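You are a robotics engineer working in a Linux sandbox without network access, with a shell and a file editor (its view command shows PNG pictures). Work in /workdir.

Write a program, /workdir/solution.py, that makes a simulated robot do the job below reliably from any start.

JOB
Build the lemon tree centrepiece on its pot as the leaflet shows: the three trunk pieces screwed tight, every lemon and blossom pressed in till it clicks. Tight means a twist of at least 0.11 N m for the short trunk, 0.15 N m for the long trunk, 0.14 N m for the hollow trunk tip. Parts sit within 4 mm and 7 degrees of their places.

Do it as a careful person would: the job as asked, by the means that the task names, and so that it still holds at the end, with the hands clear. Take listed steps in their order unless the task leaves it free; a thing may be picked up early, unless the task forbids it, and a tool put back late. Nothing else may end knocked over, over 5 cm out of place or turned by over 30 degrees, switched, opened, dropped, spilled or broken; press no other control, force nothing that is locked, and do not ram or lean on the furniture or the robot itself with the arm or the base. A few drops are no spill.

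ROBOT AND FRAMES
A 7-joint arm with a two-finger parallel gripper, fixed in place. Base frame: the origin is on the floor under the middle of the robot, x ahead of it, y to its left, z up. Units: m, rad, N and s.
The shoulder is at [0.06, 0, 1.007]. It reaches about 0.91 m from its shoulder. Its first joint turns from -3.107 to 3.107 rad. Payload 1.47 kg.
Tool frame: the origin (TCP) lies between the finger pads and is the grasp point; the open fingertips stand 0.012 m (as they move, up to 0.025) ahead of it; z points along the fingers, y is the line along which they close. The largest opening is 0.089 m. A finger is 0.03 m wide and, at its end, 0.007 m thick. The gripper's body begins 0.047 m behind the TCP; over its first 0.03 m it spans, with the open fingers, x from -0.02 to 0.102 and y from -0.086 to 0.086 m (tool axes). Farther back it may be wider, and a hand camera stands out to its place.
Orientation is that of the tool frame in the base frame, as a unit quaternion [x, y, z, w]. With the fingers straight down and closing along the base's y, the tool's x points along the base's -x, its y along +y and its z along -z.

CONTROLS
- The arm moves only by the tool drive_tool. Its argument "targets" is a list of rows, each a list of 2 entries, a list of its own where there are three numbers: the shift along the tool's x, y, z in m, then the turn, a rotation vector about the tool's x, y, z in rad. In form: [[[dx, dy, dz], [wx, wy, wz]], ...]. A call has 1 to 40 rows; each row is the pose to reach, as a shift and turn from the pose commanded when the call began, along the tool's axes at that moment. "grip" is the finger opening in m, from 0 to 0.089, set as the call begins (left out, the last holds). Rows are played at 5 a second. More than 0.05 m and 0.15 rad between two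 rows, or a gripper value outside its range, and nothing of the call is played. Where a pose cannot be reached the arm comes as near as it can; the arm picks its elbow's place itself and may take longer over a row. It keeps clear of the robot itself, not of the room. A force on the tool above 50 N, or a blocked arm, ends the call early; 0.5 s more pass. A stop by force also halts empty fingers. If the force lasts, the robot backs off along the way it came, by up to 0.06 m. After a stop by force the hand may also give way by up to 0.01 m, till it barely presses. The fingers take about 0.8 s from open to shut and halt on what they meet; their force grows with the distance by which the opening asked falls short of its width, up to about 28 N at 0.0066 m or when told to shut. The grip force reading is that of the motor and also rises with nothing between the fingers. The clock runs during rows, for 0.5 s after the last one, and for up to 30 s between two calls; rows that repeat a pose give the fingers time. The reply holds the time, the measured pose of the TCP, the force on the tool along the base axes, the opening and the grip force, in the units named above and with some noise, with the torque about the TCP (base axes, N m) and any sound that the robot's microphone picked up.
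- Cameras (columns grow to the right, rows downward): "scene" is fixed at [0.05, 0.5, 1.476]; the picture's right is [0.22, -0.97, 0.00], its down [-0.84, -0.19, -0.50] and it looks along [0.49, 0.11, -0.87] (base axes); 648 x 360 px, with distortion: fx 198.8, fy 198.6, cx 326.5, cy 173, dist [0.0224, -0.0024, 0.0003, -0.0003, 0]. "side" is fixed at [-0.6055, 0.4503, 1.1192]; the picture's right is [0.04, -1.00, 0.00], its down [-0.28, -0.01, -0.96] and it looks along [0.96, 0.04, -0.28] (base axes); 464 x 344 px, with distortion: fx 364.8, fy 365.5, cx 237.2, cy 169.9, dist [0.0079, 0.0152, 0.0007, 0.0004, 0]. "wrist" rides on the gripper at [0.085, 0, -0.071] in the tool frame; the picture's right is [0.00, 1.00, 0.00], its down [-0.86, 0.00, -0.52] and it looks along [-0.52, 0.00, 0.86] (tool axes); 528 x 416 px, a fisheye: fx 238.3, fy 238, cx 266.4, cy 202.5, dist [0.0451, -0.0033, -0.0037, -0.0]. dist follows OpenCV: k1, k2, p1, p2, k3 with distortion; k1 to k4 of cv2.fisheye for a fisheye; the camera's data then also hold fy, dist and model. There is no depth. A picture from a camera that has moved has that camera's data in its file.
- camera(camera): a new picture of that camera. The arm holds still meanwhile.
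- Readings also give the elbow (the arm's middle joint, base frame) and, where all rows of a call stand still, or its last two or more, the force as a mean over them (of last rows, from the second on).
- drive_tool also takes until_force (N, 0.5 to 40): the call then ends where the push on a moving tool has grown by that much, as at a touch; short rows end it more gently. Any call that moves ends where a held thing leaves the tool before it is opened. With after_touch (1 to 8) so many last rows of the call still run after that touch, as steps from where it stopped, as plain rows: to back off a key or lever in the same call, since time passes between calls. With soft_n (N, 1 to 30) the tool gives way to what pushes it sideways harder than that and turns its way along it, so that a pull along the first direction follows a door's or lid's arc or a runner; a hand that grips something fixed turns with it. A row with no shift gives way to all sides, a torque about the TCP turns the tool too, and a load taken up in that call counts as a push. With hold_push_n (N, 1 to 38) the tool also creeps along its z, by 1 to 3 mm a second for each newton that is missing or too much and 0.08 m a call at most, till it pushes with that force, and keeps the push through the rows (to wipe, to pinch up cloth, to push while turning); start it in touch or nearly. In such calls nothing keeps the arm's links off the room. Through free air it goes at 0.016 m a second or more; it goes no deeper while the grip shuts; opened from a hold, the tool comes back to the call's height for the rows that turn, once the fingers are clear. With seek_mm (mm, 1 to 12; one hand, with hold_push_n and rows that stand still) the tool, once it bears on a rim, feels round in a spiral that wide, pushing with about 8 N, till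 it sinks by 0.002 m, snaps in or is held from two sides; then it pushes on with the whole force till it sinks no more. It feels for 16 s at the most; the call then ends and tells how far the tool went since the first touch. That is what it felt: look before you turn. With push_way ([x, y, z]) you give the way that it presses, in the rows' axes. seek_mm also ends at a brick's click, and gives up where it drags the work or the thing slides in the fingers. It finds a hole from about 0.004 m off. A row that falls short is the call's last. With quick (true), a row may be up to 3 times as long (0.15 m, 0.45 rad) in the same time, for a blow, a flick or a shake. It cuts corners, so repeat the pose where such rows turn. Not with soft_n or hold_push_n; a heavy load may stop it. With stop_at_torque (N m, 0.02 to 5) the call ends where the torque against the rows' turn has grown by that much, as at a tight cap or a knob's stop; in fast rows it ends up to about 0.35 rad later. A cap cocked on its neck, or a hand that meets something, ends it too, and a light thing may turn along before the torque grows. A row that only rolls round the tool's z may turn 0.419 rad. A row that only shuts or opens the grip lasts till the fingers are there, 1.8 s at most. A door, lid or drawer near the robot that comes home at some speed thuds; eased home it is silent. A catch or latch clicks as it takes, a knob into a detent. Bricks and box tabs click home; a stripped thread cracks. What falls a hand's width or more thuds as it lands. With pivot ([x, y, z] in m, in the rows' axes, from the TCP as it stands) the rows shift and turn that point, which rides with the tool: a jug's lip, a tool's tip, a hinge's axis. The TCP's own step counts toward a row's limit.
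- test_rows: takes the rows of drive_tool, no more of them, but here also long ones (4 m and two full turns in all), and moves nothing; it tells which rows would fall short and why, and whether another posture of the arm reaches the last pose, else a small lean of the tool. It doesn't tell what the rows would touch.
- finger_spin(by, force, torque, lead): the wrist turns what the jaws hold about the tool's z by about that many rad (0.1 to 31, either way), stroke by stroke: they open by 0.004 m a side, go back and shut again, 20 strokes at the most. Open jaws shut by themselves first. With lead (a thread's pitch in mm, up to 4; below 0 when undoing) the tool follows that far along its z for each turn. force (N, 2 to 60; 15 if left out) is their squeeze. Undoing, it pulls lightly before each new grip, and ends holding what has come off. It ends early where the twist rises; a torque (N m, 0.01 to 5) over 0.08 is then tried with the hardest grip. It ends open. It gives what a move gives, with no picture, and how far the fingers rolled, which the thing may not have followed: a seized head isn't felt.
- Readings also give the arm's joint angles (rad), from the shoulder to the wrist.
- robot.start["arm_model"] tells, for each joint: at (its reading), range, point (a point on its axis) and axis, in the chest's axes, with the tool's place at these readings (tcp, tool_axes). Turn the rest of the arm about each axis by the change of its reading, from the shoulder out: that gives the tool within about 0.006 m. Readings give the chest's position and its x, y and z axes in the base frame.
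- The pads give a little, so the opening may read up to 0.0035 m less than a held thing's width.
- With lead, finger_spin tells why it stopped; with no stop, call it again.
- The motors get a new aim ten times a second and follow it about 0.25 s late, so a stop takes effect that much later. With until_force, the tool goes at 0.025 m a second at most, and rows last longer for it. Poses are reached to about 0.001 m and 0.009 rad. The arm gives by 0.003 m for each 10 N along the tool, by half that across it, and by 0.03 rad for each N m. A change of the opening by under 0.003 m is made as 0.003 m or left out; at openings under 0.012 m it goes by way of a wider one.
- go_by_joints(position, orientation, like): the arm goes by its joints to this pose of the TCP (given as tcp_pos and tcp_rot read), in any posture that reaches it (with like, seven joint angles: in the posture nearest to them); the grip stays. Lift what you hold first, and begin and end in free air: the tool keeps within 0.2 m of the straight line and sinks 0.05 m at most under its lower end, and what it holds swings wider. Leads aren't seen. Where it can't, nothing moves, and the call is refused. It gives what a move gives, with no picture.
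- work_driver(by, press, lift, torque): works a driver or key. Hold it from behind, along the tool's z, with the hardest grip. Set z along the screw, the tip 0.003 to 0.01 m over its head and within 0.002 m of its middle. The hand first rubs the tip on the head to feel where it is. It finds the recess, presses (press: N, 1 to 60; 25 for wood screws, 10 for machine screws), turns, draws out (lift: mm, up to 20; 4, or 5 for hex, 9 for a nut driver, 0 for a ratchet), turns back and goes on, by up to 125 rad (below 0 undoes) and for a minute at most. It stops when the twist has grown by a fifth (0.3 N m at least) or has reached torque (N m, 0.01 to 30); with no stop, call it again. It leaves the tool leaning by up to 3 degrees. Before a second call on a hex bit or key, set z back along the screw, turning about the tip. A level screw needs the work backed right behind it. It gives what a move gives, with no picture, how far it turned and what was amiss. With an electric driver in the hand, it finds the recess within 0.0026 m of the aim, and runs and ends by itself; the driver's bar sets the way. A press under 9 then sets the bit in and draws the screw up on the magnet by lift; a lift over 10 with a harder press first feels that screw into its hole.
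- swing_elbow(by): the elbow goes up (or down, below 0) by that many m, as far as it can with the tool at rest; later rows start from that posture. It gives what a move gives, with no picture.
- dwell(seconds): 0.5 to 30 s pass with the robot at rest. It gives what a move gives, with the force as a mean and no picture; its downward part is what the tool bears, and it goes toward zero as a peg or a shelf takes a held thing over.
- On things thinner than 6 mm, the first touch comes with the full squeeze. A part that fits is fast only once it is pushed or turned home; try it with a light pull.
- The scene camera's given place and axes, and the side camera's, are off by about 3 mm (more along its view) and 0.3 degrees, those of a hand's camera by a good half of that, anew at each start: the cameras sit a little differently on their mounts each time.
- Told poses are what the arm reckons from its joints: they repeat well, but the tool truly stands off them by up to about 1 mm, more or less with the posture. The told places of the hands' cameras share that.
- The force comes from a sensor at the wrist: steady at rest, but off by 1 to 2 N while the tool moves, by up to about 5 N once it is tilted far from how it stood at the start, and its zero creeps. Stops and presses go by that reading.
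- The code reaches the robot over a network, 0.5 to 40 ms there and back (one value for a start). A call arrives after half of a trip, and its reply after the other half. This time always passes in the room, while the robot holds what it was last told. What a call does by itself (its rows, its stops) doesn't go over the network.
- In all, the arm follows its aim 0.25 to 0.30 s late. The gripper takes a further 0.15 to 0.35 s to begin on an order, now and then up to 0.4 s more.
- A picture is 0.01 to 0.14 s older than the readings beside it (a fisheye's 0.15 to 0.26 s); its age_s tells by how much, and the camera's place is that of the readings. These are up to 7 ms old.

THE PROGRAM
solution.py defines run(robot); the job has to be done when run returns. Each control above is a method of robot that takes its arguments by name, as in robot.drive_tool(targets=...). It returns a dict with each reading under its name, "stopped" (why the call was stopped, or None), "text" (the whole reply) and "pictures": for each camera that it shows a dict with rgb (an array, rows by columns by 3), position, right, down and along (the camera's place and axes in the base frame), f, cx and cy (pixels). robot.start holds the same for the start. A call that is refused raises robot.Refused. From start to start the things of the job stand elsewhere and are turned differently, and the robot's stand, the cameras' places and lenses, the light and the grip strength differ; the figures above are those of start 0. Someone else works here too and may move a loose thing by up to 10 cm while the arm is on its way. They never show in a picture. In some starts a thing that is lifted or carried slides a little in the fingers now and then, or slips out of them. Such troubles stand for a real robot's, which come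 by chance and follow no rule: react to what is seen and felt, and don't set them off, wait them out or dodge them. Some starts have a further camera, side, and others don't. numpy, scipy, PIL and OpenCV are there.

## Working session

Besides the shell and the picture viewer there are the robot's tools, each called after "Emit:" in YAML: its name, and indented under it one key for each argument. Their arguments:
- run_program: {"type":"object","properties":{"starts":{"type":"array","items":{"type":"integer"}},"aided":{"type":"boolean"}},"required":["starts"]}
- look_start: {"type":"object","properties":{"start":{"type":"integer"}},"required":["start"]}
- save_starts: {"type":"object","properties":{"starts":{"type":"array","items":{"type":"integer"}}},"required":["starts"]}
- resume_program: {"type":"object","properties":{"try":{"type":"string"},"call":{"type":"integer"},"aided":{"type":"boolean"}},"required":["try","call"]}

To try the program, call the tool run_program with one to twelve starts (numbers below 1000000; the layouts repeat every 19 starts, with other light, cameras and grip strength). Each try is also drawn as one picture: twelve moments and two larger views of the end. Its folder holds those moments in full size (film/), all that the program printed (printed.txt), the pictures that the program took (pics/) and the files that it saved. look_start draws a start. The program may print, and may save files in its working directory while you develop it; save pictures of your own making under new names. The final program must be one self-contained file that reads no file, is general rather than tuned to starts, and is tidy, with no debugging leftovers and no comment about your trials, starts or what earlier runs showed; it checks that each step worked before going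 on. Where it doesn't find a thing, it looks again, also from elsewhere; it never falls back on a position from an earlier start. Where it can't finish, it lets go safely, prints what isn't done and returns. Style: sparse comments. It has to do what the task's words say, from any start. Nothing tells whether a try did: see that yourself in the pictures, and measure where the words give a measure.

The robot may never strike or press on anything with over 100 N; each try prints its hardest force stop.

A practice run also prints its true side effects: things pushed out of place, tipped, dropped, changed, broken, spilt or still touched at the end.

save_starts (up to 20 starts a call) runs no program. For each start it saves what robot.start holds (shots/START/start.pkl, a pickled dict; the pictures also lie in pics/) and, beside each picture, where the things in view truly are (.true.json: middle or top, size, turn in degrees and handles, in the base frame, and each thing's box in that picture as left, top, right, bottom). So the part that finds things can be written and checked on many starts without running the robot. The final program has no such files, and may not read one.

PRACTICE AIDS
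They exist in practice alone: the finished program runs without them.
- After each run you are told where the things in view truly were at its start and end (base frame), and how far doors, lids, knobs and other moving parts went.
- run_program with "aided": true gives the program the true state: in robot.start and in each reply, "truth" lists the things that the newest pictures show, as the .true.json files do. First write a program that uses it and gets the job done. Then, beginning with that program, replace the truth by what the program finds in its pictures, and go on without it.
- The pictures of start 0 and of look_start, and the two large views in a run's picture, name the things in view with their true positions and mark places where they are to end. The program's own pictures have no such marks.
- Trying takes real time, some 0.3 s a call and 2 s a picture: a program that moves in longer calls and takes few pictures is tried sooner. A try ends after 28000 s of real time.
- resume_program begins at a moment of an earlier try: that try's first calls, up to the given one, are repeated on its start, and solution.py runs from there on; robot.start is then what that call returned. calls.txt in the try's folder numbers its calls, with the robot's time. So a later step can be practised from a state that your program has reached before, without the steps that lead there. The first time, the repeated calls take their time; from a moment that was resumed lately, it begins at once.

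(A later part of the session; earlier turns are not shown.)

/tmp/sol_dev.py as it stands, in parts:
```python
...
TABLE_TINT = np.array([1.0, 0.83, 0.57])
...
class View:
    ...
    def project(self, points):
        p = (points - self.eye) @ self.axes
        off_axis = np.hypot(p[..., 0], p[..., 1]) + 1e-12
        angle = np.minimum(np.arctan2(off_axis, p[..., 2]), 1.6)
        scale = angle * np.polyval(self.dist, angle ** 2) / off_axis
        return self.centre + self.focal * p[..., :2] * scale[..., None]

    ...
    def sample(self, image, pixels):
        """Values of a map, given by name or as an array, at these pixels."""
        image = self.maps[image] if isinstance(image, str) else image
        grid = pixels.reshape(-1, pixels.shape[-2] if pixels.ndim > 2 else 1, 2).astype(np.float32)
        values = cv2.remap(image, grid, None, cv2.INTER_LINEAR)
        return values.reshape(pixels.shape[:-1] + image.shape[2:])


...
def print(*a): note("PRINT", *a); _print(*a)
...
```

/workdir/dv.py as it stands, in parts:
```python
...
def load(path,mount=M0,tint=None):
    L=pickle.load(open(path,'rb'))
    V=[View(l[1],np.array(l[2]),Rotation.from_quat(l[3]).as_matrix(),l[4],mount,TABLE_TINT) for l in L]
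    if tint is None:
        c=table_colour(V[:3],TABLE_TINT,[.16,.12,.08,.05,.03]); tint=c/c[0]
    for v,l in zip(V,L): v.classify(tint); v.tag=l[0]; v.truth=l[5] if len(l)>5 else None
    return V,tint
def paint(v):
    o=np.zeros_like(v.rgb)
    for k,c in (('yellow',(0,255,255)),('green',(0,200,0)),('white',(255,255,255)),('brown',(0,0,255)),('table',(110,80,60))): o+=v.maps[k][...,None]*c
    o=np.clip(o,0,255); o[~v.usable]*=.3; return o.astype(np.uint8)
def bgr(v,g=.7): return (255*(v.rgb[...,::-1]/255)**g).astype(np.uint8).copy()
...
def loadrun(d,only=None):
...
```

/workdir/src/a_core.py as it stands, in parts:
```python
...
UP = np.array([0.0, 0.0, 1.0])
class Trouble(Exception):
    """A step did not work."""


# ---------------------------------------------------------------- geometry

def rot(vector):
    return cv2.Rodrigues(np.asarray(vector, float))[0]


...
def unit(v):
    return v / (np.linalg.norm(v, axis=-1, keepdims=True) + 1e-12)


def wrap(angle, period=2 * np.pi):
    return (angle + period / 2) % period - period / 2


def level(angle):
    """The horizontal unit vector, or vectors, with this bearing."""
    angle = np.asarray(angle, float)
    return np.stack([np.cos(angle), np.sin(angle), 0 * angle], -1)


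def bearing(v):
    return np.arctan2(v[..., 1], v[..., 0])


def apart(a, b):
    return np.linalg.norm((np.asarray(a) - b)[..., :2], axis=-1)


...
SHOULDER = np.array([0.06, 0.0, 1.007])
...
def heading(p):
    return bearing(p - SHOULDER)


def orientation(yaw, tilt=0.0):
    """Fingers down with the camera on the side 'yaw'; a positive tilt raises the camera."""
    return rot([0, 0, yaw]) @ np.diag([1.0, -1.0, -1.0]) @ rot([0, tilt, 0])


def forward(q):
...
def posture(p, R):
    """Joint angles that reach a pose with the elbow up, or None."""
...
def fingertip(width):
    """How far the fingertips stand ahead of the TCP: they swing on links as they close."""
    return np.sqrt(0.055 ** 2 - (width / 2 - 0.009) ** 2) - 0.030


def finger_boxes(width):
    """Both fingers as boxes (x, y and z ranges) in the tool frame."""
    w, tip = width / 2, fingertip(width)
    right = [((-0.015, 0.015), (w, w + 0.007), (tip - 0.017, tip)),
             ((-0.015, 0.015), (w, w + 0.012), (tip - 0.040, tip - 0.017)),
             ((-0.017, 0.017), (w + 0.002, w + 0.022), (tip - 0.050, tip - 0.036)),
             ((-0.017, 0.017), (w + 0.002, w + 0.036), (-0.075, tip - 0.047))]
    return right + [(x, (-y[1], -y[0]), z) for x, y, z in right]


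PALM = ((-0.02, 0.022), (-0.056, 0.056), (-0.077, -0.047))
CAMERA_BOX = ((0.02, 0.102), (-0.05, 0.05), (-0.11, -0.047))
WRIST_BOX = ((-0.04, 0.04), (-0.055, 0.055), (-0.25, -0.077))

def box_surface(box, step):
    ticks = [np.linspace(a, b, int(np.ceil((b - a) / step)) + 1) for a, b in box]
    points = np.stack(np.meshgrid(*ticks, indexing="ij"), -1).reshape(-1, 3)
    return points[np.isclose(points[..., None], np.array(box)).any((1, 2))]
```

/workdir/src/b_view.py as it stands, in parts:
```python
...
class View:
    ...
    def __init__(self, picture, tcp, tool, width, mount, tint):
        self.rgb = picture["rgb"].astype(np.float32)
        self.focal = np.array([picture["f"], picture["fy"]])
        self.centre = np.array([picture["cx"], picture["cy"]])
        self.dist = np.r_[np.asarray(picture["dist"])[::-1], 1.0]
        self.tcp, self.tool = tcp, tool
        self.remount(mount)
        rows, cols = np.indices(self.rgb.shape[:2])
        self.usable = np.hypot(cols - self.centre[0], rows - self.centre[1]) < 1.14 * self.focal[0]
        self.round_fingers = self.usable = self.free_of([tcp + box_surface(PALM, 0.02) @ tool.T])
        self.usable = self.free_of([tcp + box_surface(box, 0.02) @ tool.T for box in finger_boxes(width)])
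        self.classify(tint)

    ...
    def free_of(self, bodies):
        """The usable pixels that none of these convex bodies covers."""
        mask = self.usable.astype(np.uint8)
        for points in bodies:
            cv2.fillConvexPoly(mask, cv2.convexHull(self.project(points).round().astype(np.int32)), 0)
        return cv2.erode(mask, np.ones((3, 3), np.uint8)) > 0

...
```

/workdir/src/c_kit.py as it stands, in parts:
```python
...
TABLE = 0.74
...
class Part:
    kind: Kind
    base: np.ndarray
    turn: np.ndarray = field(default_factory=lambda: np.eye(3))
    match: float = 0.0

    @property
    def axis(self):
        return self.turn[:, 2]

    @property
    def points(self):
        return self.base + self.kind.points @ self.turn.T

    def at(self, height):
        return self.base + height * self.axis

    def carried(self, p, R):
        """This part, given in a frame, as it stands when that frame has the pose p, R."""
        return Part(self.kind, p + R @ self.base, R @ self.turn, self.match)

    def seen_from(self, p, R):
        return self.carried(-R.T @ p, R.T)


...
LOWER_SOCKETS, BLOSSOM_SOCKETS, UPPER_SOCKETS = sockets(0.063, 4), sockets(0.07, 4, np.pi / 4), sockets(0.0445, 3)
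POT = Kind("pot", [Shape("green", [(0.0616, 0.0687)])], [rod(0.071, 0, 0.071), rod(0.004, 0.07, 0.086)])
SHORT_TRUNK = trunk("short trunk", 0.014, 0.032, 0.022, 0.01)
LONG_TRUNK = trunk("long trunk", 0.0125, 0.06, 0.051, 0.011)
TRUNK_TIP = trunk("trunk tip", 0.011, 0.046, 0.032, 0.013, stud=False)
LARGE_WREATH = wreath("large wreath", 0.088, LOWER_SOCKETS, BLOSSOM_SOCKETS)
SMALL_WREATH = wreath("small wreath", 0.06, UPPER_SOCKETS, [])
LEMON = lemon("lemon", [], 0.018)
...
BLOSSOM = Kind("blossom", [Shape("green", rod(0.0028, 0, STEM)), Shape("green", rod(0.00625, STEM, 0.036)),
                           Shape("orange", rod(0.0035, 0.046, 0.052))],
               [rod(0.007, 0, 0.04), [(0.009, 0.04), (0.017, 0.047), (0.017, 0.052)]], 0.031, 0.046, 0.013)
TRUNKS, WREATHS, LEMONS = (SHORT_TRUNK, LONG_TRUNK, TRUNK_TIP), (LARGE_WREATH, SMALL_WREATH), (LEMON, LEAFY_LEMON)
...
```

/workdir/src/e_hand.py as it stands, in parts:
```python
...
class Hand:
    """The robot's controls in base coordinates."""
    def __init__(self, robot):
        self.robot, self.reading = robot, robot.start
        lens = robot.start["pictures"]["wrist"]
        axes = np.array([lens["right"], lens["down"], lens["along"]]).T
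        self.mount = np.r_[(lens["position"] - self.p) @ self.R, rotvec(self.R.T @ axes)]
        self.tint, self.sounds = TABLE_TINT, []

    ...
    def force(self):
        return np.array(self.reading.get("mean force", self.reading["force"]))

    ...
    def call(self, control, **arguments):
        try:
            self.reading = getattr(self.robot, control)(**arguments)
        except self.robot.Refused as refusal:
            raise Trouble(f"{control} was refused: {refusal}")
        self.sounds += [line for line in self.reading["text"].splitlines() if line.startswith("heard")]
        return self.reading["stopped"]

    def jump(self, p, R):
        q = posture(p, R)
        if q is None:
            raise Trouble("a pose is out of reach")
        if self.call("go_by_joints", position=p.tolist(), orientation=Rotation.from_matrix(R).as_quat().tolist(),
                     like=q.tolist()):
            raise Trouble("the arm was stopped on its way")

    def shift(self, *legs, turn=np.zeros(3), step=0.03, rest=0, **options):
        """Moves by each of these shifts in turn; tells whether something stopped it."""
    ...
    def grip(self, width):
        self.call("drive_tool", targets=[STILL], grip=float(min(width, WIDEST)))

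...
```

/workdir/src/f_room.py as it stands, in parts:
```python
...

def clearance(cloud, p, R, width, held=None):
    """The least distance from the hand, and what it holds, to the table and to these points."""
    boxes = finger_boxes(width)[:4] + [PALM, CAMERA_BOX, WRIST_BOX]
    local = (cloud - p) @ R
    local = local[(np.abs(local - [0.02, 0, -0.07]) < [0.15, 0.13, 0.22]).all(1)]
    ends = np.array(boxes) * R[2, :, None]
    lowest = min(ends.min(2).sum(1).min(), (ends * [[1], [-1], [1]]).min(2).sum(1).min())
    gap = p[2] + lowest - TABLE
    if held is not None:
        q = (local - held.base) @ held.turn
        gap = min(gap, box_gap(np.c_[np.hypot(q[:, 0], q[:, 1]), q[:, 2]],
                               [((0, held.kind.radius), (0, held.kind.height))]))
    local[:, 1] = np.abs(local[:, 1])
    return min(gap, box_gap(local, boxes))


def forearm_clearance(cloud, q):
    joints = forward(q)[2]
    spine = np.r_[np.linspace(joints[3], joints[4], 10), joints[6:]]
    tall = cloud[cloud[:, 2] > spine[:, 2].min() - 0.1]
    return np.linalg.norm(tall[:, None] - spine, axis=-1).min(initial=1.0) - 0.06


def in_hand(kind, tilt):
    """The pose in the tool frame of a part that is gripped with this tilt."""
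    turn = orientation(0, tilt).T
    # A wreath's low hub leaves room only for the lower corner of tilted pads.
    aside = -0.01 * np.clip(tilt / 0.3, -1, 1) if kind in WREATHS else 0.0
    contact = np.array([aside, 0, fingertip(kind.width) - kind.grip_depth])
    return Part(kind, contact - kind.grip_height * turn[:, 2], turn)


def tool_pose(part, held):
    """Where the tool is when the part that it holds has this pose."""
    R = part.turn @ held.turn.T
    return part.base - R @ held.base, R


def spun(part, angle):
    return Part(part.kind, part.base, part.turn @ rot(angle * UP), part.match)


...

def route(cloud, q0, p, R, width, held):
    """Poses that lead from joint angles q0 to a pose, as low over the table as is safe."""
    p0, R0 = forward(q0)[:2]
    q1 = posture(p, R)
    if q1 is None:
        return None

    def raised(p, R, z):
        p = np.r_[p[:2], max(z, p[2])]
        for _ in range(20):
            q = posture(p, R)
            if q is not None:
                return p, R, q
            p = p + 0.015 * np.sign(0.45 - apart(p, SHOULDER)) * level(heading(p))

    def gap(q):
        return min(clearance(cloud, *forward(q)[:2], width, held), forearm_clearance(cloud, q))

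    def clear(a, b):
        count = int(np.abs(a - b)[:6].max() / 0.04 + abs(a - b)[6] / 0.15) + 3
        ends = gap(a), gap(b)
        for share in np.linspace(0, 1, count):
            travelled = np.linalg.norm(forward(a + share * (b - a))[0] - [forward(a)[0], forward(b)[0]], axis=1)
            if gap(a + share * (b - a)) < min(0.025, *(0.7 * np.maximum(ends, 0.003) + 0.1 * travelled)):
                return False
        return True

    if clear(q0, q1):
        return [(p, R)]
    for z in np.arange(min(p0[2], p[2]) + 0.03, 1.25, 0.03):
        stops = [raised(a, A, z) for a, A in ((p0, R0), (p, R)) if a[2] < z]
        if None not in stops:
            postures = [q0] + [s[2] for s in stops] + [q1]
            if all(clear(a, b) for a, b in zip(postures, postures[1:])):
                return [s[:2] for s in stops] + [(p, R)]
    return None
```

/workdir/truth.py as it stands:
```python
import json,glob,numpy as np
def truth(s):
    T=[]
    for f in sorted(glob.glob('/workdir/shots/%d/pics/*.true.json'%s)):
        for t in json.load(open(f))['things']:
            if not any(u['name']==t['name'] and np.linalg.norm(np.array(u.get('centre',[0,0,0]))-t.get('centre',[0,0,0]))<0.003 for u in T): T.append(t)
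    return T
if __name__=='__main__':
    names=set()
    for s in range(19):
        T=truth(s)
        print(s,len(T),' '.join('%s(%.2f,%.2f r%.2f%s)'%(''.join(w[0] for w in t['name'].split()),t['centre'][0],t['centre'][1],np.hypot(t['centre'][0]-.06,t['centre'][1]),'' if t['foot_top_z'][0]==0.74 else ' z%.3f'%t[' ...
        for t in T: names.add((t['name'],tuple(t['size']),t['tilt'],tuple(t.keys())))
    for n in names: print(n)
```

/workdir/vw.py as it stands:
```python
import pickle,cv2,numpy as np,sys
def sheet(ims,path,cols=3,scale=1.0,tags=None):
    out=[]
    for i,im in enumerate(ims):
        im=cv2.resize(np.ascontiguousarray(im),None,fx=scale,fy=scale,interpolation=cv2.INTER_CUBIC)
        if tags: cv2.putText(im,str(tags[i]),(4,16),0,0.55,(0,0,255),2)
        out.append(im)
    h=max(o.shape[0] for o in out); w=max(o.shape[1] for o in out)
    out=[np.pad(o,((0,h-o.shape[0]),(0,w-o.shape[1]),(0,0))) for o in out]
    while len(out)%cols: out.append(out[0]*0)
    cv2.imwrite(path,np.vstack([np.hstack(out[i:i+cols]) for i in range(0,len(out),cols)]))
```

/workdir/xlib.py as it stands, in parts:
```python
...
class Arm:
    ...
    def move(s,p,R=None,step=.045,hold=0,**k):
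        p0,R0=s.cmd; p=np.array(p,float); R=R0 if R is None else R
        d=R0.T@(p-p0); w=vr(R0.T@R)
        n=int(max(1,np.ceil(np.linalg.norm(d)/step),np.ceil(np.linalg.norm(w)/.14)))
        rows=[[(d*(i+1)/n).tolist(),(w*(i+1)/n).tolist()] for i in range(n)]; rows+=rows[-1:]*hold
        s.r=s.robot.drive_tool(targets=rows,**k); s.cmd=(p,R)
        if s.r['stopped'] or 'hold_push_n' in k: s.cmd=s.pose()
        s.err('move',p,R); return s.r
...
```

```bash
cd /workdir && cat > /tmp/a.py <<'E'
from dv import *
V=loadrun('018_start36',(250,290)); W=loadrun('018_start32',(500,530))
print(V.keys(),W.keys())
print([t for t in V[284].truth if 'large' in t['name']])
ims=[bgr(V[284]),paint(V[284]),bgr(W[max(k for k in W if k<530)]),bgr(W[min(W)])]
cv2.imwrite('v/a.png',np.vstack([np.hstack(ims[:2]),np.hstack(ims[2:])]))
E
python3 -c "exec(open('/tmp/a.py').read())"; grep -E "measure large|measure long" runs/018_start36/log.txt | tail -6 | cut -c1-170
```

```text
dict_keys([250, 253, 256, 259, 263, 266, 272, 280, 284]) dict_keys([529])
[{'name': 'large leaf wreath', 'centre': [0.371, -0.356, 0.857], 'size': [0.176, 0.176, 0.03], 'yaw': 121.0, 'tilt': 0, 'foot_top_z': [0.842, 0.872]}]
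#194 measure long trunk [-0.2  0.1  0.3] [-0.  0. -0.] 0.57 [ 0.1461 -0.3129  0.7381] | true-me [-0.1 -1.1  1.9] tilt 0/0.0
#194 measure long trunk [-0.1  0.6  0.2] [-0.  0.  0.] 0.61 [ 0.1463 -0.3132  0.7385] | true-me [-0.3 -0.8  1.5] tilt 0/0.0
#206 measure large wreath [-0.5  0.2 -0.6] [-0.1 -0.1  0.4] 0.86 [ 0.371  -0.3562  0.8408] | true-me [-0.1  0.2  1.2] tilt 0/0.1
#209 measure large wreath [ 0.   0.  -0.2] [-0.1 -0.   0.2] 0.83 [ 0.3711 -0.3562  0.8406] | true-me [-0.1  0.2  1.4] tilt 0/0.1
#259 measure long trunk [-0.2  0.1 -0.3] [ 0.2  0.4 -0. ] 0.48 [ 0.3709 -0.356   0.8703] | true-me [0.1 0.  1.7] tilt 0/0.0
#284 measure large wreath [-0.4 -0.6 -0.1] [ 0.   0.  19.5] 0.07 [ 0.3704 -0.3567  0.8405] | true-me [0.6 0.7 1.5] tilt 0/0.1
```

View /workdir/v/a.png

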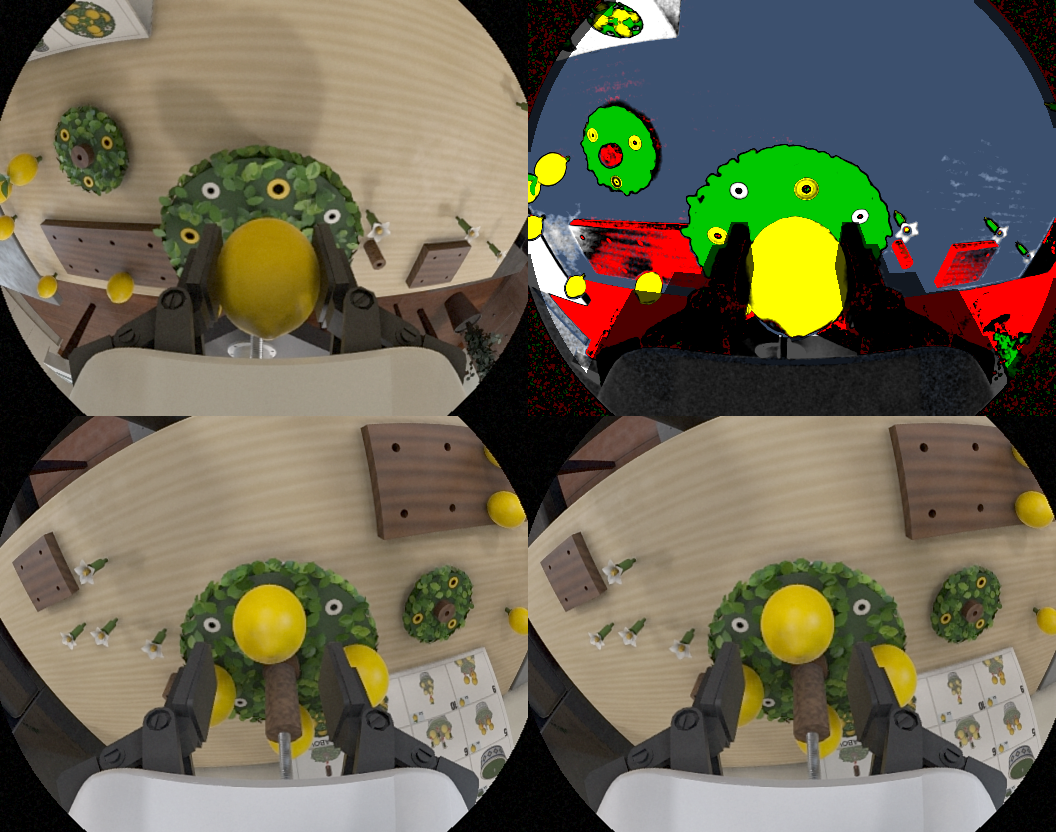

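```bash
cd /workdir && cat > /tmp/a.py <<'E'
import pickle
for s in (21,27,32,36):
    meta=pickle.load(open('runs/018_start%d/meta.pkl'%s,'rb')); last=None
    for n,p,R,w,m,t,T in meta:
        y=[(t['name'][:5],t['yaw'],t['centre']) for t in T or [] if t['name'] in('large leaf wreath','short trunk') and t['centre'][2]>.84 and n>150]
        y=[(a,b) for a,b,c in y]
        if y!=last and len(y)==2: print(s,n,y); last=y
E
python3 /tmp/a.py; awk '/plan long/{f=1} f' runs/018_start36/log.txt | grep -A22 "down" | head -34 | cut -c1-250
```

```text
21 153 [('large', 178.0), ('short', 19.0)]
21 241 [('large', 175.0), ('short', 17.0)]
27 153 [('large', -140.0), ('short', 127.0)]
27 264 [('large', -148.0), ('short', 121.0)]
32 154 [('large', -93.0), ('short', 1.0)]
32 247 [('large', -95.0), ('short', 0.0)]
32 472 [('large', -95.0), ('short', -1.0)]
32 529 [('large', -95.0), ('short', 0.0)]
36 154 [('large', 129.0), ('short', -118.0)]
36 250 [('large', 121.0), ('short', -124.0)]
#223 down [-0.6  0.1  5.2]
#224   > drive t388 [ 371.3 -356.4  941.3] M [-0.6 -2.  -0.1] Tz 0.0 w 0.0248  
#225   > drive t390 [ 371.3 -356.5  941.3] M [-0.4 -1.2 -0.1] Tz 0.0 w 0.0248  
#226   > finge 31.0 15.0 0.12 1.25 t455 [ 371.1 -356.3  936.8] M [ 0.4 -0.2 -0.4] Tz 0.0 w 0.0375  ['fingers rolled: 18.5', 'strokes: 7']
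#227   > finge 31.0 15.0 0.12 1.25 t500 [ 370.  -356.2  935.5] M [ 0.1 -0.   0. ] Tz 0.0 w 0.0375 the twist at the wrist rose to the torque asked for ['fingers rolled: 6.737', 'strokes: 5']
#228   > drive t503 [ 370.3 -356.5  935.8] F [ 0.3  0.  -0.5] Tz -0.01 w 0.0375  
#229   > drive 0.0 t504 [ 370.4 -356.1  936. ] M [ 0.9  0.3 -0.2] Tz 0.0 w 0.0248  
#230   > drive t505 [ 370.4 -356.   936. ] M [ 1.7 -0.4 -0.3] Tz 0.14 w 0.0248  
#231   > drive t506 [ 370.3 -355.9  936. ] M [ 2.8 -1.3 -0.4] Tz 0.12 w 0.0248  
#232   > drive t508 [ 370.4 -355.9  936. ] M [ 1.3 -0.6 -0.1] Tz 0.14 w 0.0248  
#233   > drive t509 [ 370.3 -355.9  936. ] M [ 2.9 -1.5 -0.1] Tz 0.12 w 0.0248  
#234   > drive t510 [ 370.4 -355.9  936. ] M [ 1.2 -0.6  0.2] Tz 0.13 w 0.0248  
#235   > drive t511 [ 370.3 -355.9  936. ] M [ 2.8 -1.5  0.1] Tz 0.12 w 0.0248  
#236   > drive t512 [ 370.4 -355.9  936. ] M [ 1.  -0.7  0. ] Tz 0.11 w 0.0248  
#237   > drive t513 [ 370.3 -355.8  936. ] M [ 2.6 -1.5 -0. ] Tz 0.11 w 0.0248  
#238   > drive t515 [ 370.3 -355.8  936. ] M [ 1.5 -0.9  0. ] Tz 0.16 w 0.0248  
#239   > drive t516 [ 370.4 -355.9  936. ] M [ 1.  -0.4  0.1] Tz 0.1 w 0.0248  
#240   > drive t517 [ 370.3 -355.8  936. ] M [ 2.7 -1.4 -0.1] Tz 0.14 w 0.0248  
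#241   > drive t518 [ 370.4 -355.8  936. ] M [ 1.7 -0.9 -0.1] Tz 0.15 w 0.0248  
#242   > drive t519 [ 370.3 -355.8  936. ] M [ 2.8 -1.2 -0.1] Tz 0.13 w 0.0248  
#243   > drive t520 [ 370.4 -355.8  936. ] M [ 1.2 -0.4  0.1] Tz 0.11 w 0.0248  
#244   > drive t522 [ 370.3 -355.8  936. ] M [ 2.7 -1.  -0. ] Tz 0.13 w 0.0248  
#245   > drive t523 [ 370.3 -355.8  936. ] M [ 0.7 -0.5  0.2] Tz 0.11 w 0.0248  
```

```bash
cd /workdir && for s in 21 27 32 36; do echo == $s; python3 - <<E
import re
on=False;row=[]
for l in open('runs/018_start$s/log.txt'):
    if 'finge' in l: on=True; print('  ',l.split('] M')[0][-22:],l.split('w 0')[1][5:].strip())
    elif on and 'drive' in l:
        m=re.search(r'Tz (\S+) w (\S+)',l); row.append(m.group(1))
        if len(row)>2 and float(m.group(2))>.03: print(' '.join(row)); row=[]; on=False
E
done; cat runs/012_start36/pics/000_scene.json | head -3 >/dev/null
```

```text
== 21
   204 [513.8   9.4 848.9 ['fingers rolled: 18.326', 'strokes: 7']
   249 [513.9   9.3 847.  the twist at the wrist rose to the torque asked for ['fingers rolled: 6.336', 'strokes: 5']
-0.01 0.0 0.17 0.17 0.16 0.18 -0.01
   441 [513.    8.7 937.8 ['fingers rolled: 18.326', 'strokes: 7']
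   486 [514.    9.3 936.4 the twist at the wrist rose to the torque asked for ['fingers rolled: 6.737', 'strokes: 5']
-0.01 0.0 0.12 0.14 0.13 0.12 0.13 0.12 0.11 0.14 0.15 0.13 0.14 0.14 0.16 0.15 0.19 0.0
== 27
   205 [426.5 441.3 847.9 ['fingers rolled: 18.85', 'strokes: 7']
   241 [426.9 440.7 846.6 the twist at the wrist rose to the torque asked for ['fingers rolled: 5.411', 'strokes: 4']
-0.02 0.0 0.17 -0.03
   448 [426.6 441.6 937.4 ['fingers rolled: 18.5', 'strokes: 7']
   494 [426.3 441.5 935.9 the twist at the wrist rose to the torque asked for ['fingers rolled: 6.58', 'strokes: 5']
-0.01 -0.01 0.1 0.09 0.1 0.12 0.12 0.13 0.11 0.11 0.14 0.12 0.11 0.13 0.12 0.11 0.14 0.12 0.12 0.17 0.13 0.12 0.12 0.13 0.15 0.16 0.16 0.17 0.15 0.15 0.15 0.19 -0.01
== 32
   210 [514.  210.9 847.6 ['fingers rolled: 18.675', 'strokes: 7']
   255 [513.5 210.7 847.2 the twist at the wrist rose to the torque asked for ['fingers rolled: 6.161', 'strokes: 5']
0.0 0.0 0.16 0.15 0.14 0.18 0.18 0.17 0.19 0.01
   468 [513.8 210.6 939.  ['fingers rolled: 18.5', 'strokes: 7']
   514 [514.  210.7 938.6 the twist at the wrist rose to the torque asked for ['fingers rolled: 6.737', 'strokes: 5']
-0.01 0.0 0.14 0.14 0.1 0.16 0.11 0.12 0.13 0.12 0.12 0.19 -0.01
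== 36
    [ 371.1 -356.4  845.9 ['fingers rolled: 18.5', 'strokes: 7']
    [ 371.2 -356.1  844.5 the twist at the wrist rose to the torque asked for ['fingers rolled: 6.091', 'strokes: 4']
0.01 0.0 0.2 0.01
    [ 371.1 -356.3  936.8 ['fingers rolled: 18.5', 'strokes: 7']
    [ 370.  -356.2  935.5 the twist at the wrist rose to the torque asked for ['fingers rolled: 6.737', 'strokes: 5']
-0.01 0.0 0.14 0.12 0.14 0.12 0.13 0.12 0.11 0.11 0.16 0.1 0.14 0.15 0.13 0.11 0.13 0.11 0.18 0.0
```

```bash
cd /workdir && cat > /tmp/a.py <<'E'
from dv import *
V=loadrun('018_start36',(170,260))
print({k:(v.tcp.round(3).tolist(),round(float(bearing(v.tool[:,0])),2)) for k,v in V.items()})
E
python3 -c "exec(open('/tmp/a.py').read())"; ls runs/018_start36/film
```

```text
{175: ([0.372, -0.358, 0.945], -0.89), 178: ([0.371, -0.357, 0.941], 1.25), 181: ([0.371, -0.357, 0.941], -0.85), 184: ([0.371, -0.357, 0.941], -2.96), 188: ([0.139, -0.286, 0.903], -1.31), 191: ([0.146, -0.312, 0.881], -1.31), 194: ([0.146, -0.313, 0.803], -1.31), 202: ([0.146, -0.314, 0.839], -1.31), 206: ([0.354, -0.339, 0.992], -0.79), 209: ([0.372, -0.357, 0.967], -0.79), 250: ([0.37, -0.356, 0.995], -0.99), 253: ([0.371, -0.356, 1.047], 1.24), 256: ([0.371, -0.356, 1.047], -0.85), 259: ([0.371, -0.356, 1.047], -2.96)}
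00_0s.png
01_19s.png
02_43s.png
03_60s.png
04_84s.png
05_105s.png
06_133s.png
07_214s.png
08_295s.png
09_347s.png
10_501s.png
11_573s.png
```

```bash
cd /workdir && cat > /tmp/a.py <<'E'
from dv import *
rows=[]
for s,c in ((36,(.371,-.356)),(27,(.427,.441))):
    V=loadrun('018_start%d'%s,(40,290))
    a,h=np.meshgrid(np.radians(np.arange(-180,180,.4)),np.arange(.066,0.0,-.0008))
    P=np.array([*c,.74])+level(a)*(.058+.012*h/.07)[...,None]+h[...,None]*UP
    for grp in ([k for k in V if k<70],[k for k in V if 70<k<215],[k for k in V if k>250]):
        best=np.zeros(a.shape); im=np.zeros(a.shape+(3,))
        for k in grp:
            v=V[k]; d=v.eye-P; r=np.linalg.norm(d,axis=-1); px=v.project(P)
            q=(unit(d)*level(a)).sum(-1)/r*v.sample('usable',px)*((unit(d)[...,2]<.62)|(k<140))
            m=q>best; im[m]=v.sample(v.rgb,px)[m]; best[m]=q[m]
        im=(255*(im[...,::-1]/255)**.6).astype(np.uint8).copy()
        for x in range(0,900,75): cv2.line(im,(x,0),(x,8),(0,0,255))
        rows.append(im)
cv2.imwrite('v/a.png',np.vstack(rows))
E
python3 -c "exec(open('/tmp/a.py').read())"
```

```text
(no output)
```

View /workdir/v/a.png

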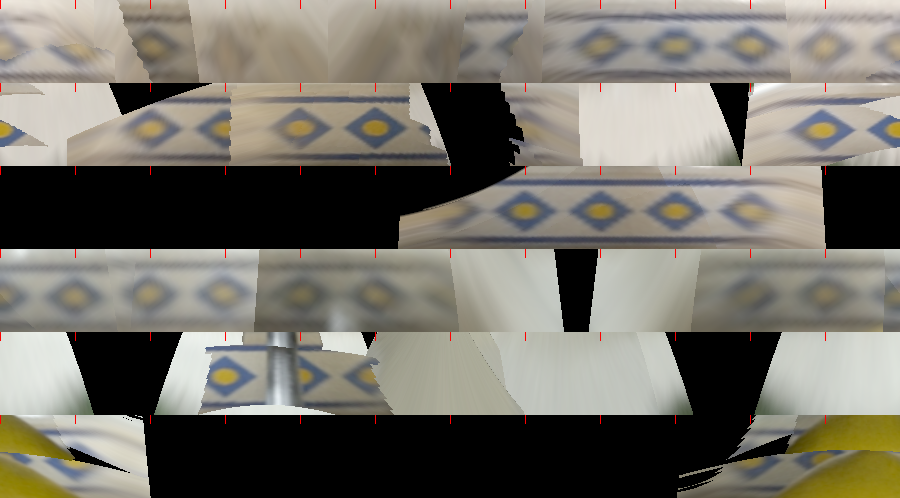

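```bash
cd /workdir && grep -n "finge" runs/018_start36/log.txt | cut -c1-40; grep -A2 "finge" runs/018_start36/log.txt | sed -n 3,4p | cut -c1-100; cat src/a_core.py src/b_view.py src/e_hand.py > solution.py && cat >> solution.py <<'E'
def run(robot):
    out=open("log.txt","w")
    def yaw():
        T=robot.camera(camera="wrist").get("truth") or []
        return [(t["name"][:5],t["yaw"]) for t in T if t["centre"][2]>.84]
    robot.start["pictures"]=robot.camera(camera="wrist")["pictures"]
    h=Hand(robot)
    def tz():
        a=[h.reading["ft_torque"][2]]
        for _ in range(3): h.call("dwell",seconds=.5); a.append(h.reading["ft_torque"][2])
        return a
    print("zero",tz(),yaw(),file=out)
    h.grip(0); y0=bearing(h.R[:,0])
    for i in range(26):
        h.shift(np.zeros(3),turn=-.025*UP,rest=2)
        print("%.3f"%wrap(y0-bearing(h.R[:,0])),tz(),h.force.round(1),yaw() if i%4==3 else "",h.sounds,file=out,flush=True)
    for i in range(8):
        h.shift(np.zeros(3),turn=.025*UP,rest=2)
        print("%.3f"%wrap(y0-bearing(h.R[:,0])),tz(),h.force.round(1),yaw() if i%4==3 else "",h.sounds,file=out,flush=True)
E
```

```text
96:#115   > finge 31.0 15.0 0.12 1.25 t2
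97:#116   > finge 31.0 15.0 0.12 1.25 t2
201:#226   > finge 31.0 15.0 0.12 1.25 t
202:#227   > finge 31.0 15.0 0.12 1.25 t
#117   > drive t254 [ 371.  -356.5  844.7] F [ 0.1  0.5 -0.1] Tz 0.01 w 0.0416  
#118   > drive 0.0 t256 [ 371.  -356.4  844.7] M [ 0.2  0.5 -0.1] Tz 0.0 w 0.0276  
```

Emit:
resume_program:
  try: "018_start36"
  call: 117
  aided: true

```text
start 36: the program ran to its end; ended at 401 s after 150 calls; force stops 0; side effects: tree trunk low is still touched; picture: runs/019_start36/film.png
truly, at the start (base frame, m): large leaf wreath middle [0.406, -0.63, 0.755], turned 115.0 degrees; small leaf wreath middle [0.587, -0.233, 0.755], turned -149.0 degrees; short trunk middle [0.512, -0.36, 0.779], turned -125.0 degrees; long trunk middle [0.146, -0.314, 0.793], turned -113.0 degrees; hollow trunk tip middle [0.177, -0.408, 0.763], turned 153.0 degrees; lemon pick middle [0.57, 0.159, 0.777], turned 79.0 degrees; lemon pick middle [0.483, -0.014, 0.783], turned -135.0 degrees; lemon pick middle [0.43, -0.066, 0.783], turned -135.0 degrees; lemon pick middle [0.294, -0.146, 0.777], turned 28.0 degrees; lemon pick middle [0.713, 0.064, 0.777], turned -68.0 degrees; lemon pick middle [0.277, -0.252, 0.777], turned 90.0 degrees; lemon pick middle [0.728, -0.044, 0.777], turned 171.0 degrees; blossom pick middle [0.099, -0.559, 0.765], turned -149.0 degrees; blossom pick middle [-0.046, -0.609, 0.765], turned 78.0 degrees; blossom pick middle [0.239, -0.439, 0.765], turned -148.0 degrees; blossom pick middle [0.203, -0.755, 0.765], turned 127.0 degrees
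truly, at the end (base frame, m): large leaf wreath middle [0.406, -0.63, 0.755], turned 115.0 degrees; small leaf wreath middle [0.587, -0.233, 0.755], turned -149.0 degrees; short trunk middle [0.371, -0.356, 0.849], turned -116.0 degrees; long trunk middle [0.146, -0.314, 0.793], turned -113.0 degrees; hollow trunk tip middle [0.177, -0.408, 0.763], turned 153.0 degrees; lemon pick middle [0.57, 0.159, 0.777], turned 79.0 degrees; lemon pick middle [0.483, -0.014, 0.783], turned -135.0 degrees; lemon pick middle [0.43, -0.066, 0.783], turned -135.0 degrees; lemon pick middle [0.294, -0.146, 0.777], turned 28.0 degrees; lemon pick middle [0.713, 0.064, 0.777], turned -68.0 degrees; lemon pick middle [0.277, -0.252, 0.777], turned 90.0 degrees; lemon pick middle [0.728, -0.044, 0.777], turned 171.0 degrees; blossom pick middle [0.099, -0.559, 0.765], turned -149.0 degrees; blossom pick middle [-0.046, -0.609, 0.765], turned 78.0 degrees; blossom pick middle [0.239, -0.439, 0.765], turned -148.0 degrees; blossom pick middle [0.203, -0.755, 0.765], turned 127.0 degrees
```

```bash
cd /workdir; cat runs/019_start36/log.txt
```

```text
zero [0.01, 0.01, 0.01, 0.01] [('short', -117.0)]
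0.023 [0.2, 0.2, 0.19, 0.18] [ 0.1  0.1 -0.2]  []
0.043 [0.2, 0.2, 0.2, 0.18] [-0.   0.  -0.4]  []
0.067 [0.18, 0.18, 0.19, 0.17] [ 0.1 -0.1 -0.4]  []
0.094 [0.2, 0.17, 0.17, 0.17] [ 0.1  0.2 -0.5] [('short', -122.0)] []
0.121 [0.2, 0.17, 0.18, 0.18] [ 0.1  0.4 -0.5]  []
0.141 [0.26, 0.24, 0.23, 0.22] [ 0.2  0.1 -0.2]  []
0.167 [0.33, 0.3, 0.33, 0.31] [ 0.3  0.2 -0.1]  []
0.188 [0.3, 0.3, 0.22, 0.28] [-0.  -0.1 -0.4] [('short', -125.0)] []
0.219 [0.28, 0.3, 0.29, 0.28] [ 0.2  0.  -0.2]  []
0.240 [0.27, 0.27, 0.22, 0.23] [ 0.3 -0.  -0.3]  []
0.268 [0.28, 0.24, 0.21, 0.18] [ 0.1  0.2 -0.2]  []
0.289 [0.24, 0.16, 0.15, 0.17] [ 0.2 -0.  -0.2] [('short', -125.0)] []
0.317 [0.23, 0.19, 0.21, 0.2] [ 0.1 -0.2 -0.3]  []
0.340 [0.2, 0.21, 0.18, 0.17] [ 0.4 -0.1 -0.4]  []
0.366 [0.21, 0.18, 0.19, 0.16] [ 0.2 -0.  -0.1]  []
0.391 [0.26, 0.25, 0.23, 0.22] [ 0.2 -0.2 -0.2] [('short', -125.0)] []
0.417 [0.1, 0.08, 0.07, 0.07] [-0.   1.3 -0.2]  []
0.441 [0.2, 0.17, 0.13, 0.11] [ 0.1 -0.3  2.2]  []
0.464 [0.18, 0.17, 0.15, 0.1] [-0.  -0.2  2.4]  []
0.491 [0.15, 0.16, 0.12, 0.1] [0.1 0.2 2.6] [('short', -125.0)] []
0.518 [0.14, 0.11, 0.09, 0.09] [ 0.1  0.3 -0.3]  []
0.546 [0.1, 0.1, 0.1, 0.11] [ 0.  -0.1 -0.3]  []
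0.567 [0.17, 0.18, 0.12, 0.1] [-0.2  0.4 -0.3]  []
0.587 [0.27, 0.23, 0.21, 0.22] [-0.   0.  -0.6] [('short', -125.0)] []
0.617 [0.33, 0.3, 0.22, 0.2] [-0.  -0.2 -0.7]  []
0.634 [0.35, 0.3, 0.32, 0.32] [ 0.  -0.  -0.6]  []
0.634 [-0.16, -0.15, -0.15, -0.13] [ 0.2  0.2 -0.3]  []
0.608 [-0.19, -0.17, -0.17, -0.15] [ 0.3  0.3 -0.2]  []
0.580 [-0.19, -0.16, -0.17, -0.13] [-0.5  0.9  2.3]  []
0.557 [-0.18, -0.18, -0.14, -0.11] [-0.7  1.1  2.3] [('short', -121.0)] []
0.534 [-0.19, -0.15, -0.14, -0.13] [-0.9  0.9  2.2]  []
0.509 [-0.19, -0.16, -0.15, -0.13] [-0.6  0.9  2.2]  []
0.481 [-0.18, -0.12, -0.1, -0.08] [-0.6  0.7  2.3]  []
0.456 [-0.16, -0.15, -0.08, -0.08] [-0.4  0.6  2. ] [('short', -116.0)] []
```

```bash
cd /workdir
python3 - <<'E'
def sub(f,a,b):
    s=open(f).read(); assert s.count(a)==1,(f,a,s.count(a)); open(f,'w').write(s.replace(a,b))
sub('src/a_core.py','''    """A step did not work."""
''','''    """A step did not work."""


class Refusal(Trouble):
    """The robot would not make a move."""
''')
sub('src/e_hand.py','raise Trouble(f"{control} was refused','raise Refusal(f"{control} was refused')
sub('src/e_hand.py','raise Trouble("a pose is out of reach")','raise Refusal("a pose is out of reach")')
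sub('src/e_hand.py','''        self.sounds += [line for line in self.reading["text"].splitlines() if line.startswith("heard")]
''','''        self.clicks += any(line.startswith("heard") and "snap" in line for line in self.reading["text"].splitlines())
''')
sub('src/e_hand.py','self.tint, self.sounds = TABLE_TINT, []','self.tint, self.clicks = TABLE_TINT, 0')
sub('src/e_hand.py','''    @property
    def joints(self):''','''    @property
    def twist(self):
        return self.reading["ft_torque"][2]

    @property
    def joints(self):''')
sub('src/c_kit.py','''    match: float = 0.0

''','''    match: float = 0.0
    fast: bool = False

''')
sub('src/c_kit.py','''    @property
    def points(self):
        return self.base''','''    @property
    def upright(self):
        return self.axis[2] > 0.95

    @property
    def points(self):
        return self.base''')
s=open('src/f_room.py').read()
a=s.index('def in_hand'); b=s.index('def tool_pose')
s=s[:a]+'''def in_hand(kind, tilt, depth):
    """The pose in the tool frame of a part that is gripped with this tilt, so far behind the fingertips."""
    turn = orientation(0, tilt).T
    # A wreath's low hub leaves room only for the lower corner of tilted pads.
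    aside = -0.01 * np.clip(tilt / 0.3, -1, 1) if kind in WREATHS else 0.0
    contact = np.array([aside, 0, fingertip(kind.width) - depth])
    return Part(kind, contact - kind.grip_height * turn[:, 2], turn)


'''+s[b:]
a=s.index('def route')
s=s[:a]+'''def route(cloud, q0, p, R, width, held):
    """A way from joint angles q0 to a pose, as the places between which the arm swings; it goes straight up to
    the first and straight down from the second. None where there is no such way."""
    p0, R0 = forward(q0)[:2]

    def gap(q, floor):
        return min(clearance(cloud, *forward(q)[:2], width, held, floor), forearm_clearance(cloud, q))

    def raised(p, R, z):
        if z <= p[2]:
            return p, posture(p, R)
        for share in np.arange(0, 0.25, 0.015):
            top = np.r_[p[:2], z] + share * np.sign(0.45 - apart(p, SHOULDER)) * level(heading(p))
            q = posture(top, R)
            if q is not None:
                return top, q
        return p, None

    def straight(low, high, R):
        gaps = [clearance(cloud, point, R, width, held) for point in np.linspace(low, high, 12)]
        return min(gaps) >= min(0.002, gaps[0] - 0.001)

    def swings(a, b):
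        count = int(np.abs(a - b)[:6].max() / 0.04 + abs(a - b)[6] / 0.15) + 3
        ends = np.array([forward(a)[0], forward(b)[0]])
        # A long swing passes over the height of any loose part, wherever that may stand by now.
        floor = TABLE + 0.09 * (apart(*ends) > 0.12)
        for q in np.linspace(a, b, count):
            if gap(q, floor) < min(0.025, 0.01 + 0.15 * np.linalg.norm(forward(q)[0] - ends, axis=1).min()):
                return False
        return True

    if posture(p, R) is None or clearance(cloud, p, R, width, held) < 0.001:
        return None
    for z in np.arange(min(p0[2], p[2]), 1.25, 0.02):
        (start, a), (end, b) = raised(p0, R0, z) if z > p0[2] else (p0, q0), raised(p, R, z)
        if a is not None and b is not None and swings(a, b) and straight(p0, start, R0) and straight(p, end, R):
            return start, end
    return None
'''
s=s.replace('''def clearance(cloud, p, R, width, held=None):
    """The least distance from the hand, and what it holds, to the table and to these points."""''','''def clearance(cloud, p, R, width, held=None, floor=TABLE):
    """The least distance from the hand, and what it holds, to a level floor and to these points."""''')
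s=s.replace('''    gap = p[2] + lowest - TABLE
    if held is not None:
''','''    gap = p[2] + lowest - floor
    if held is not None:
        gap = min(gap, held.carried(p, R).points[:, 2].min() - floor)
''')
open('src/f_room.py','w').write(s)
E
cat > /tmp/a.py <<'E'
from dv import *
import time
V=loadrun('018_start32',(529,560))
v=V[529]; w=V[max(V)]
def over(v):
    im=cv2.resize(bgr(v,.5)[208:,:264],None,fx=2.4,fy=2.4,interpolation=cv2.INTER_CUBIC)
    for box in finger_boxes(v.width)+[PALM]:
        (x0,x1),(y0,y1),(z0,z1)=box
        for x in (x1,):
            P=np.concatenate([np.linspace(a,b,10) for a,b in (((x,y0,z0),(x,y0,z1)),((x,y0,z1),(x,y1,z1)),((x,y1,z1),(x,y1,z0)))])
            q=(v.project(v.tcp+P@v.tool.T)-[0,208])*2.4
            cv2.polylines(im,[q.astype(np.int32)],False,(0,0,255),1)
    return im
def flat(v,x):
    y,z=np.meshgrid(np.arange(0,.1,.00025),np.arange(.035,-.09,-.00025))
    im=v.sample(v.rgb,v.project(v.tcp+np.stack([0*y+x,-y,z],-1)@v.tool.T)); im=(255*(im[...,::-1]/255)**.45).astype(np.uint8).copy()
    for box in finger_boxes(v.width)[:4]+[PALM]:
        _,(y0,y1),(z0,z1)=box; cv2.rectangle(im,(int(y0/.00025),int((.035-z1)/.00025)),(int(y1/.00025),int((.035-z0)/.00025)),(0,0,255))
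    return im
B=loadrun('018_start32',(70,90)); b=B[max(B)]
print(v.width,w.width,b.width)
cv2.imwrite('v/a.png',np.hstack([flat(b,.008),flat(w,.008),flat(b,.016)]))
E
python3 -c "exec(open('/tmp/a.py').read())"
```

```text
0.0548 0.0888 0.028
```

View /workdir/v/a.png

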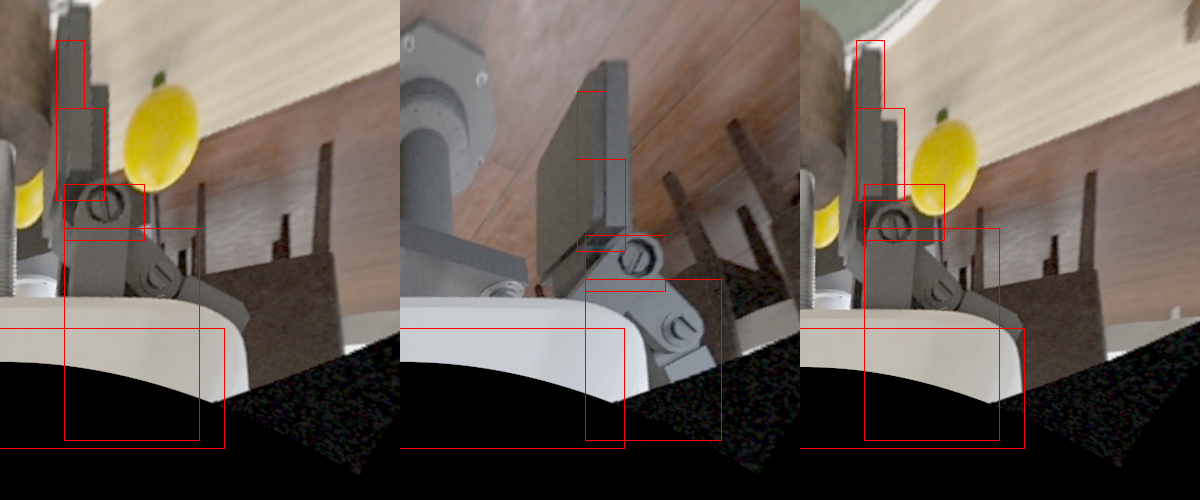

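```bash
cd /workdir && python3 - <<'E'
def sub(f,a,b):
    s=open(f).read(); assert s.count(a)==1,(f,a,s.count(a)); open(f,'w').write(s.replace(a,b))
s=open('src/a_core.py').read()
a=s.index('def finger_boxes'); b=s.index('PALM =')
s=s[:a]+'''def finger_boxes(width):
    """The finger on the side of +y, as boxes (x, y and z ranges) in the tool frame."""
    w, tip = width / 2, fingertip(width)
    knuckle = np.arcsin((w - 0.009) / 0.055) + 0.42
    return [((-0.015, 0.015), (w, w + 0.008), (tip - 0.008, tip)),
            ((-0.015, 0.015), (w, w + 0.014), (tip - 0.024, tip - 0.008)),
            ((-0.015, 0.015), (w, w + 0.021), (tip - 0.038, tip - 0.024)),
            ((-0.0175, 0.0175), (w + 0.002, w + 0.021), (-0.075, tip - 0.038)),
            ((-0.01, 0.01), (w + 0.002, w + 0.033), (-0.075, tip - 0.044)),
            ((-0.009, 0.009), (0.03, 0.035 + 0.056 * np.sin(knuckle)), (-0.091, 0.056 * np.cos(knuckle) - 0.085))]


'''+s[b:]
open('src/a_core.py','w').write(s)
sub('src/b_view.py','''        self.usable = self.free_of([tcp + box_surface(box, 0.02) @ tool.T for box in finger_boxes(width)])
''','''        self.usable = self.free_of([tcp + box_surface(box, 0.02) * [1, side, 1] @ tool.T
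                                    for box in finger_boxes(width) for side in (-1, 1)])
''')
sub('src/f_room.py','finger_boxes(width)[:4] +','finger_boxes(width) +')
E
cat > /tmp/a.py <<'E'
from dv import *
import time
c=np.array([.514,.21,0]); yaw=np.radians(-95); T=rot(yaw*UP)
built=[Part(POT,c+.74*UP),Part(SHORT_TRUNK,c+.81*UP),Part(LARGE_WREATH,c+.842*UP,T),Part(LONG_TRUNK,c+.872*UP)]
built+=[Part(LEMON,c+.842*UP+T@s-.013*UP) for s in LOWER_SOCKETS]
def table(kind,base,opening,depths,tilts):
    cloud=np.concatenate([p.points for p in built])
    for depth in depths:
        for tilt in tilts:
            held=in_hand(kind,tilt,depth); best=[]
            for spin in np.radians(np.arange(0,360,5)):
                p,R=tool_pose(spun(Part(kind,base),spin),held)
                best.append((min(clearance(cloud,p+r*UP,R,kind.width+opening) for r in (0,.012,.025,.06)),round(np.degrees(wrap(bearing(R[:,1])-bearing(base-c))))))
            best.sort(reverse=True); print(kind.name,depth,tilt,[(round(g*1e3,1),a) for g,a in best[:5]])
table(BLOSSOM,c+.842*UP+T@BLOSSOM_SOCKETS[0]-.013*UP,.006,(.013,.008),(0,.15,.3,.42,.52,.62,-.3,-.45))
built+=[Part(BLOSSOM,c+.842*UP+T@s-.013*UP) for s in BLOSSOM_SOCKETS]+[Part(SMALL_WREATH,c+.932*UP,T),Part(TRUNK_TIP,c+.962*UP)]
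built+=[Part(LEMON,c+.932*UP+T@s-.013*UP) for s in UPPER_SOCKETS[1:]]
table(LEMON,c+.932*UP+T@UPPER_SOCKETS[0]-.013*UP,.006,(.018,),(0,.3,.52,.9,-.3))
E
python3 -c "exec(open('/tmp/a.py').read())"
```

```text
blossom 0.013 0 [(np.float64(0.6), 170), (np.float64(0.6), -10), (np.float64(0.1), 10), (np.float64(0.1), -170), (np.float64(0.0), 175)]
blossom 0.013 0.15 [(np.float64(2.1), 5), (np.float64(1.9), 175), (np.float64(0.8), 10), (np.float64(0.7), 170), (np.float64(0.0), 165)]
blossom 0.013 0.3 [(np.float64(3.5), -180), (np.float64(3.5), 0), (np.float64(1.4), 5), (np.float64(1.3), 175), (np.float64(0.5), -175)]
blossom 0.013 0.42 [(np.float64(1.2), -5), (np.float64(1.0), -175), (np.float64(0.4), 0), (np.float64(0.4), -180), (np.float64(0.0), 175)]
blossom 0.013 0.52 [(np.float64(0.0), 175), (np.float64(0.0), 170), (np.float64(0.0), 165), (np.float64(0.0), 160), (np.float64(0.0), 155)]
blossom 0.013 0.62 [(np.float64(0.0), 175), (np.float64(0.0), 170), (np.float64(0.0), 165), (np.float64(0.0), 160), (np.float64(0.0), 155)]
blossom 0.013 -0.3 [(np.float64(3.5), 0), (np.float64(3.5), -180), (np.float64(1.4), -175), (np.float64(1.3), -5), (np.float64(0.5), 5)]
blossom 0.013 -0.45 [(np.float64(0.7), 175), (np.float64(0.6), 5), (np.float64(0.0), 170), (np.float64(0.0), 165), (np.float64(0.0), 160)]
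blossom 0.008 0 [(np.float64(0.6), 170), (np.float64(0.6), -10), (np.float64(0.1), 10), (np.float64(0.1), -170), (np.float64(0.0), 175)]
blossom 0.008 0.15 [(np.float64(2.7), 5), (np.float64(2.4), 175), (np.float64(0.8), 10), (np.float64(0.7), 170), (np.float64(0.0), 165)]
blossom 0.008 0.3 [(np.float64(4.1), 0), (np.float64(4.1), -180), (np.float64(1.8), 175), (np.float64(1.8), 5), (np.float64(0.6), -175)]
blossom 0.008 0.42 [(np.float64(2.4), -175), (np.float64(2.4), -5), (np.float64(1.7), -180), (np.float64(1.7), 0), (np.float64(0.9), -10)]
blossom 0.008 0.52 [(np.float64(0.7), -10), (np.float64(0.5), -170), (np.float64(0.0), 175), (np.float64(0.0), 170), (np.float64(0.0), 165)]
blossom 0.008 0.62 [(np.float64(0.4), -15), (np.float64(0.2), -165), (np.float64(0.0), 175), (np.float64(0.0), 170), (np.float64(0.0), 165)]
blossom 0.008 -0.3 [(np.float64(4.1), -180), (np.float64(4.1), 0), (np.float64(1.8), -5), (np.float64(1.8), -175), (np.float64(0.6), 5)]
blossom 0.008 -0.45 [(np.float64(1.4), 5), (np.float64(1.3), 175), (np.float64(0.7), 170), (np.float64(0.7), 0), (np.float64(0.7), -180)]
lemon 0.018 0 [(np.float64(13.9), 105), (np.float64(13.9), 95), (np.float64(13.9), 90), (np.float64(13.9), 85), (np.float64(13.9), 80)]
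lemon 0.018 0.3 [(np.float64(10.3), 110), (np.float64(10.3), 70), (np.float64(10.3), 95), (np.float64(10.3), 85), (np.float64(10.3), -75)]
lemon 0.018 0.52 [(np.float64(8.8), 115), (np.float64(8.8), 65), (np.float64(8.7), 110), (np.float64(8.7), 70), (np.float64(8.7), 90)]
lemon 0.018 0.9 [(np.float64(8.6), 80), (np.float64(8.6), 100), (np.float64(8.6), 75), (np.float64(8.6), 105), (np.float64(8.6), 110)]
lemon 0.018 -0.3 [(np.float64(10.3), -70), (np.float64(10.3), -110), (np.float64(10.3), -85), (np.float64(10.3), -95), (np.float64(10.3), -90)]
```

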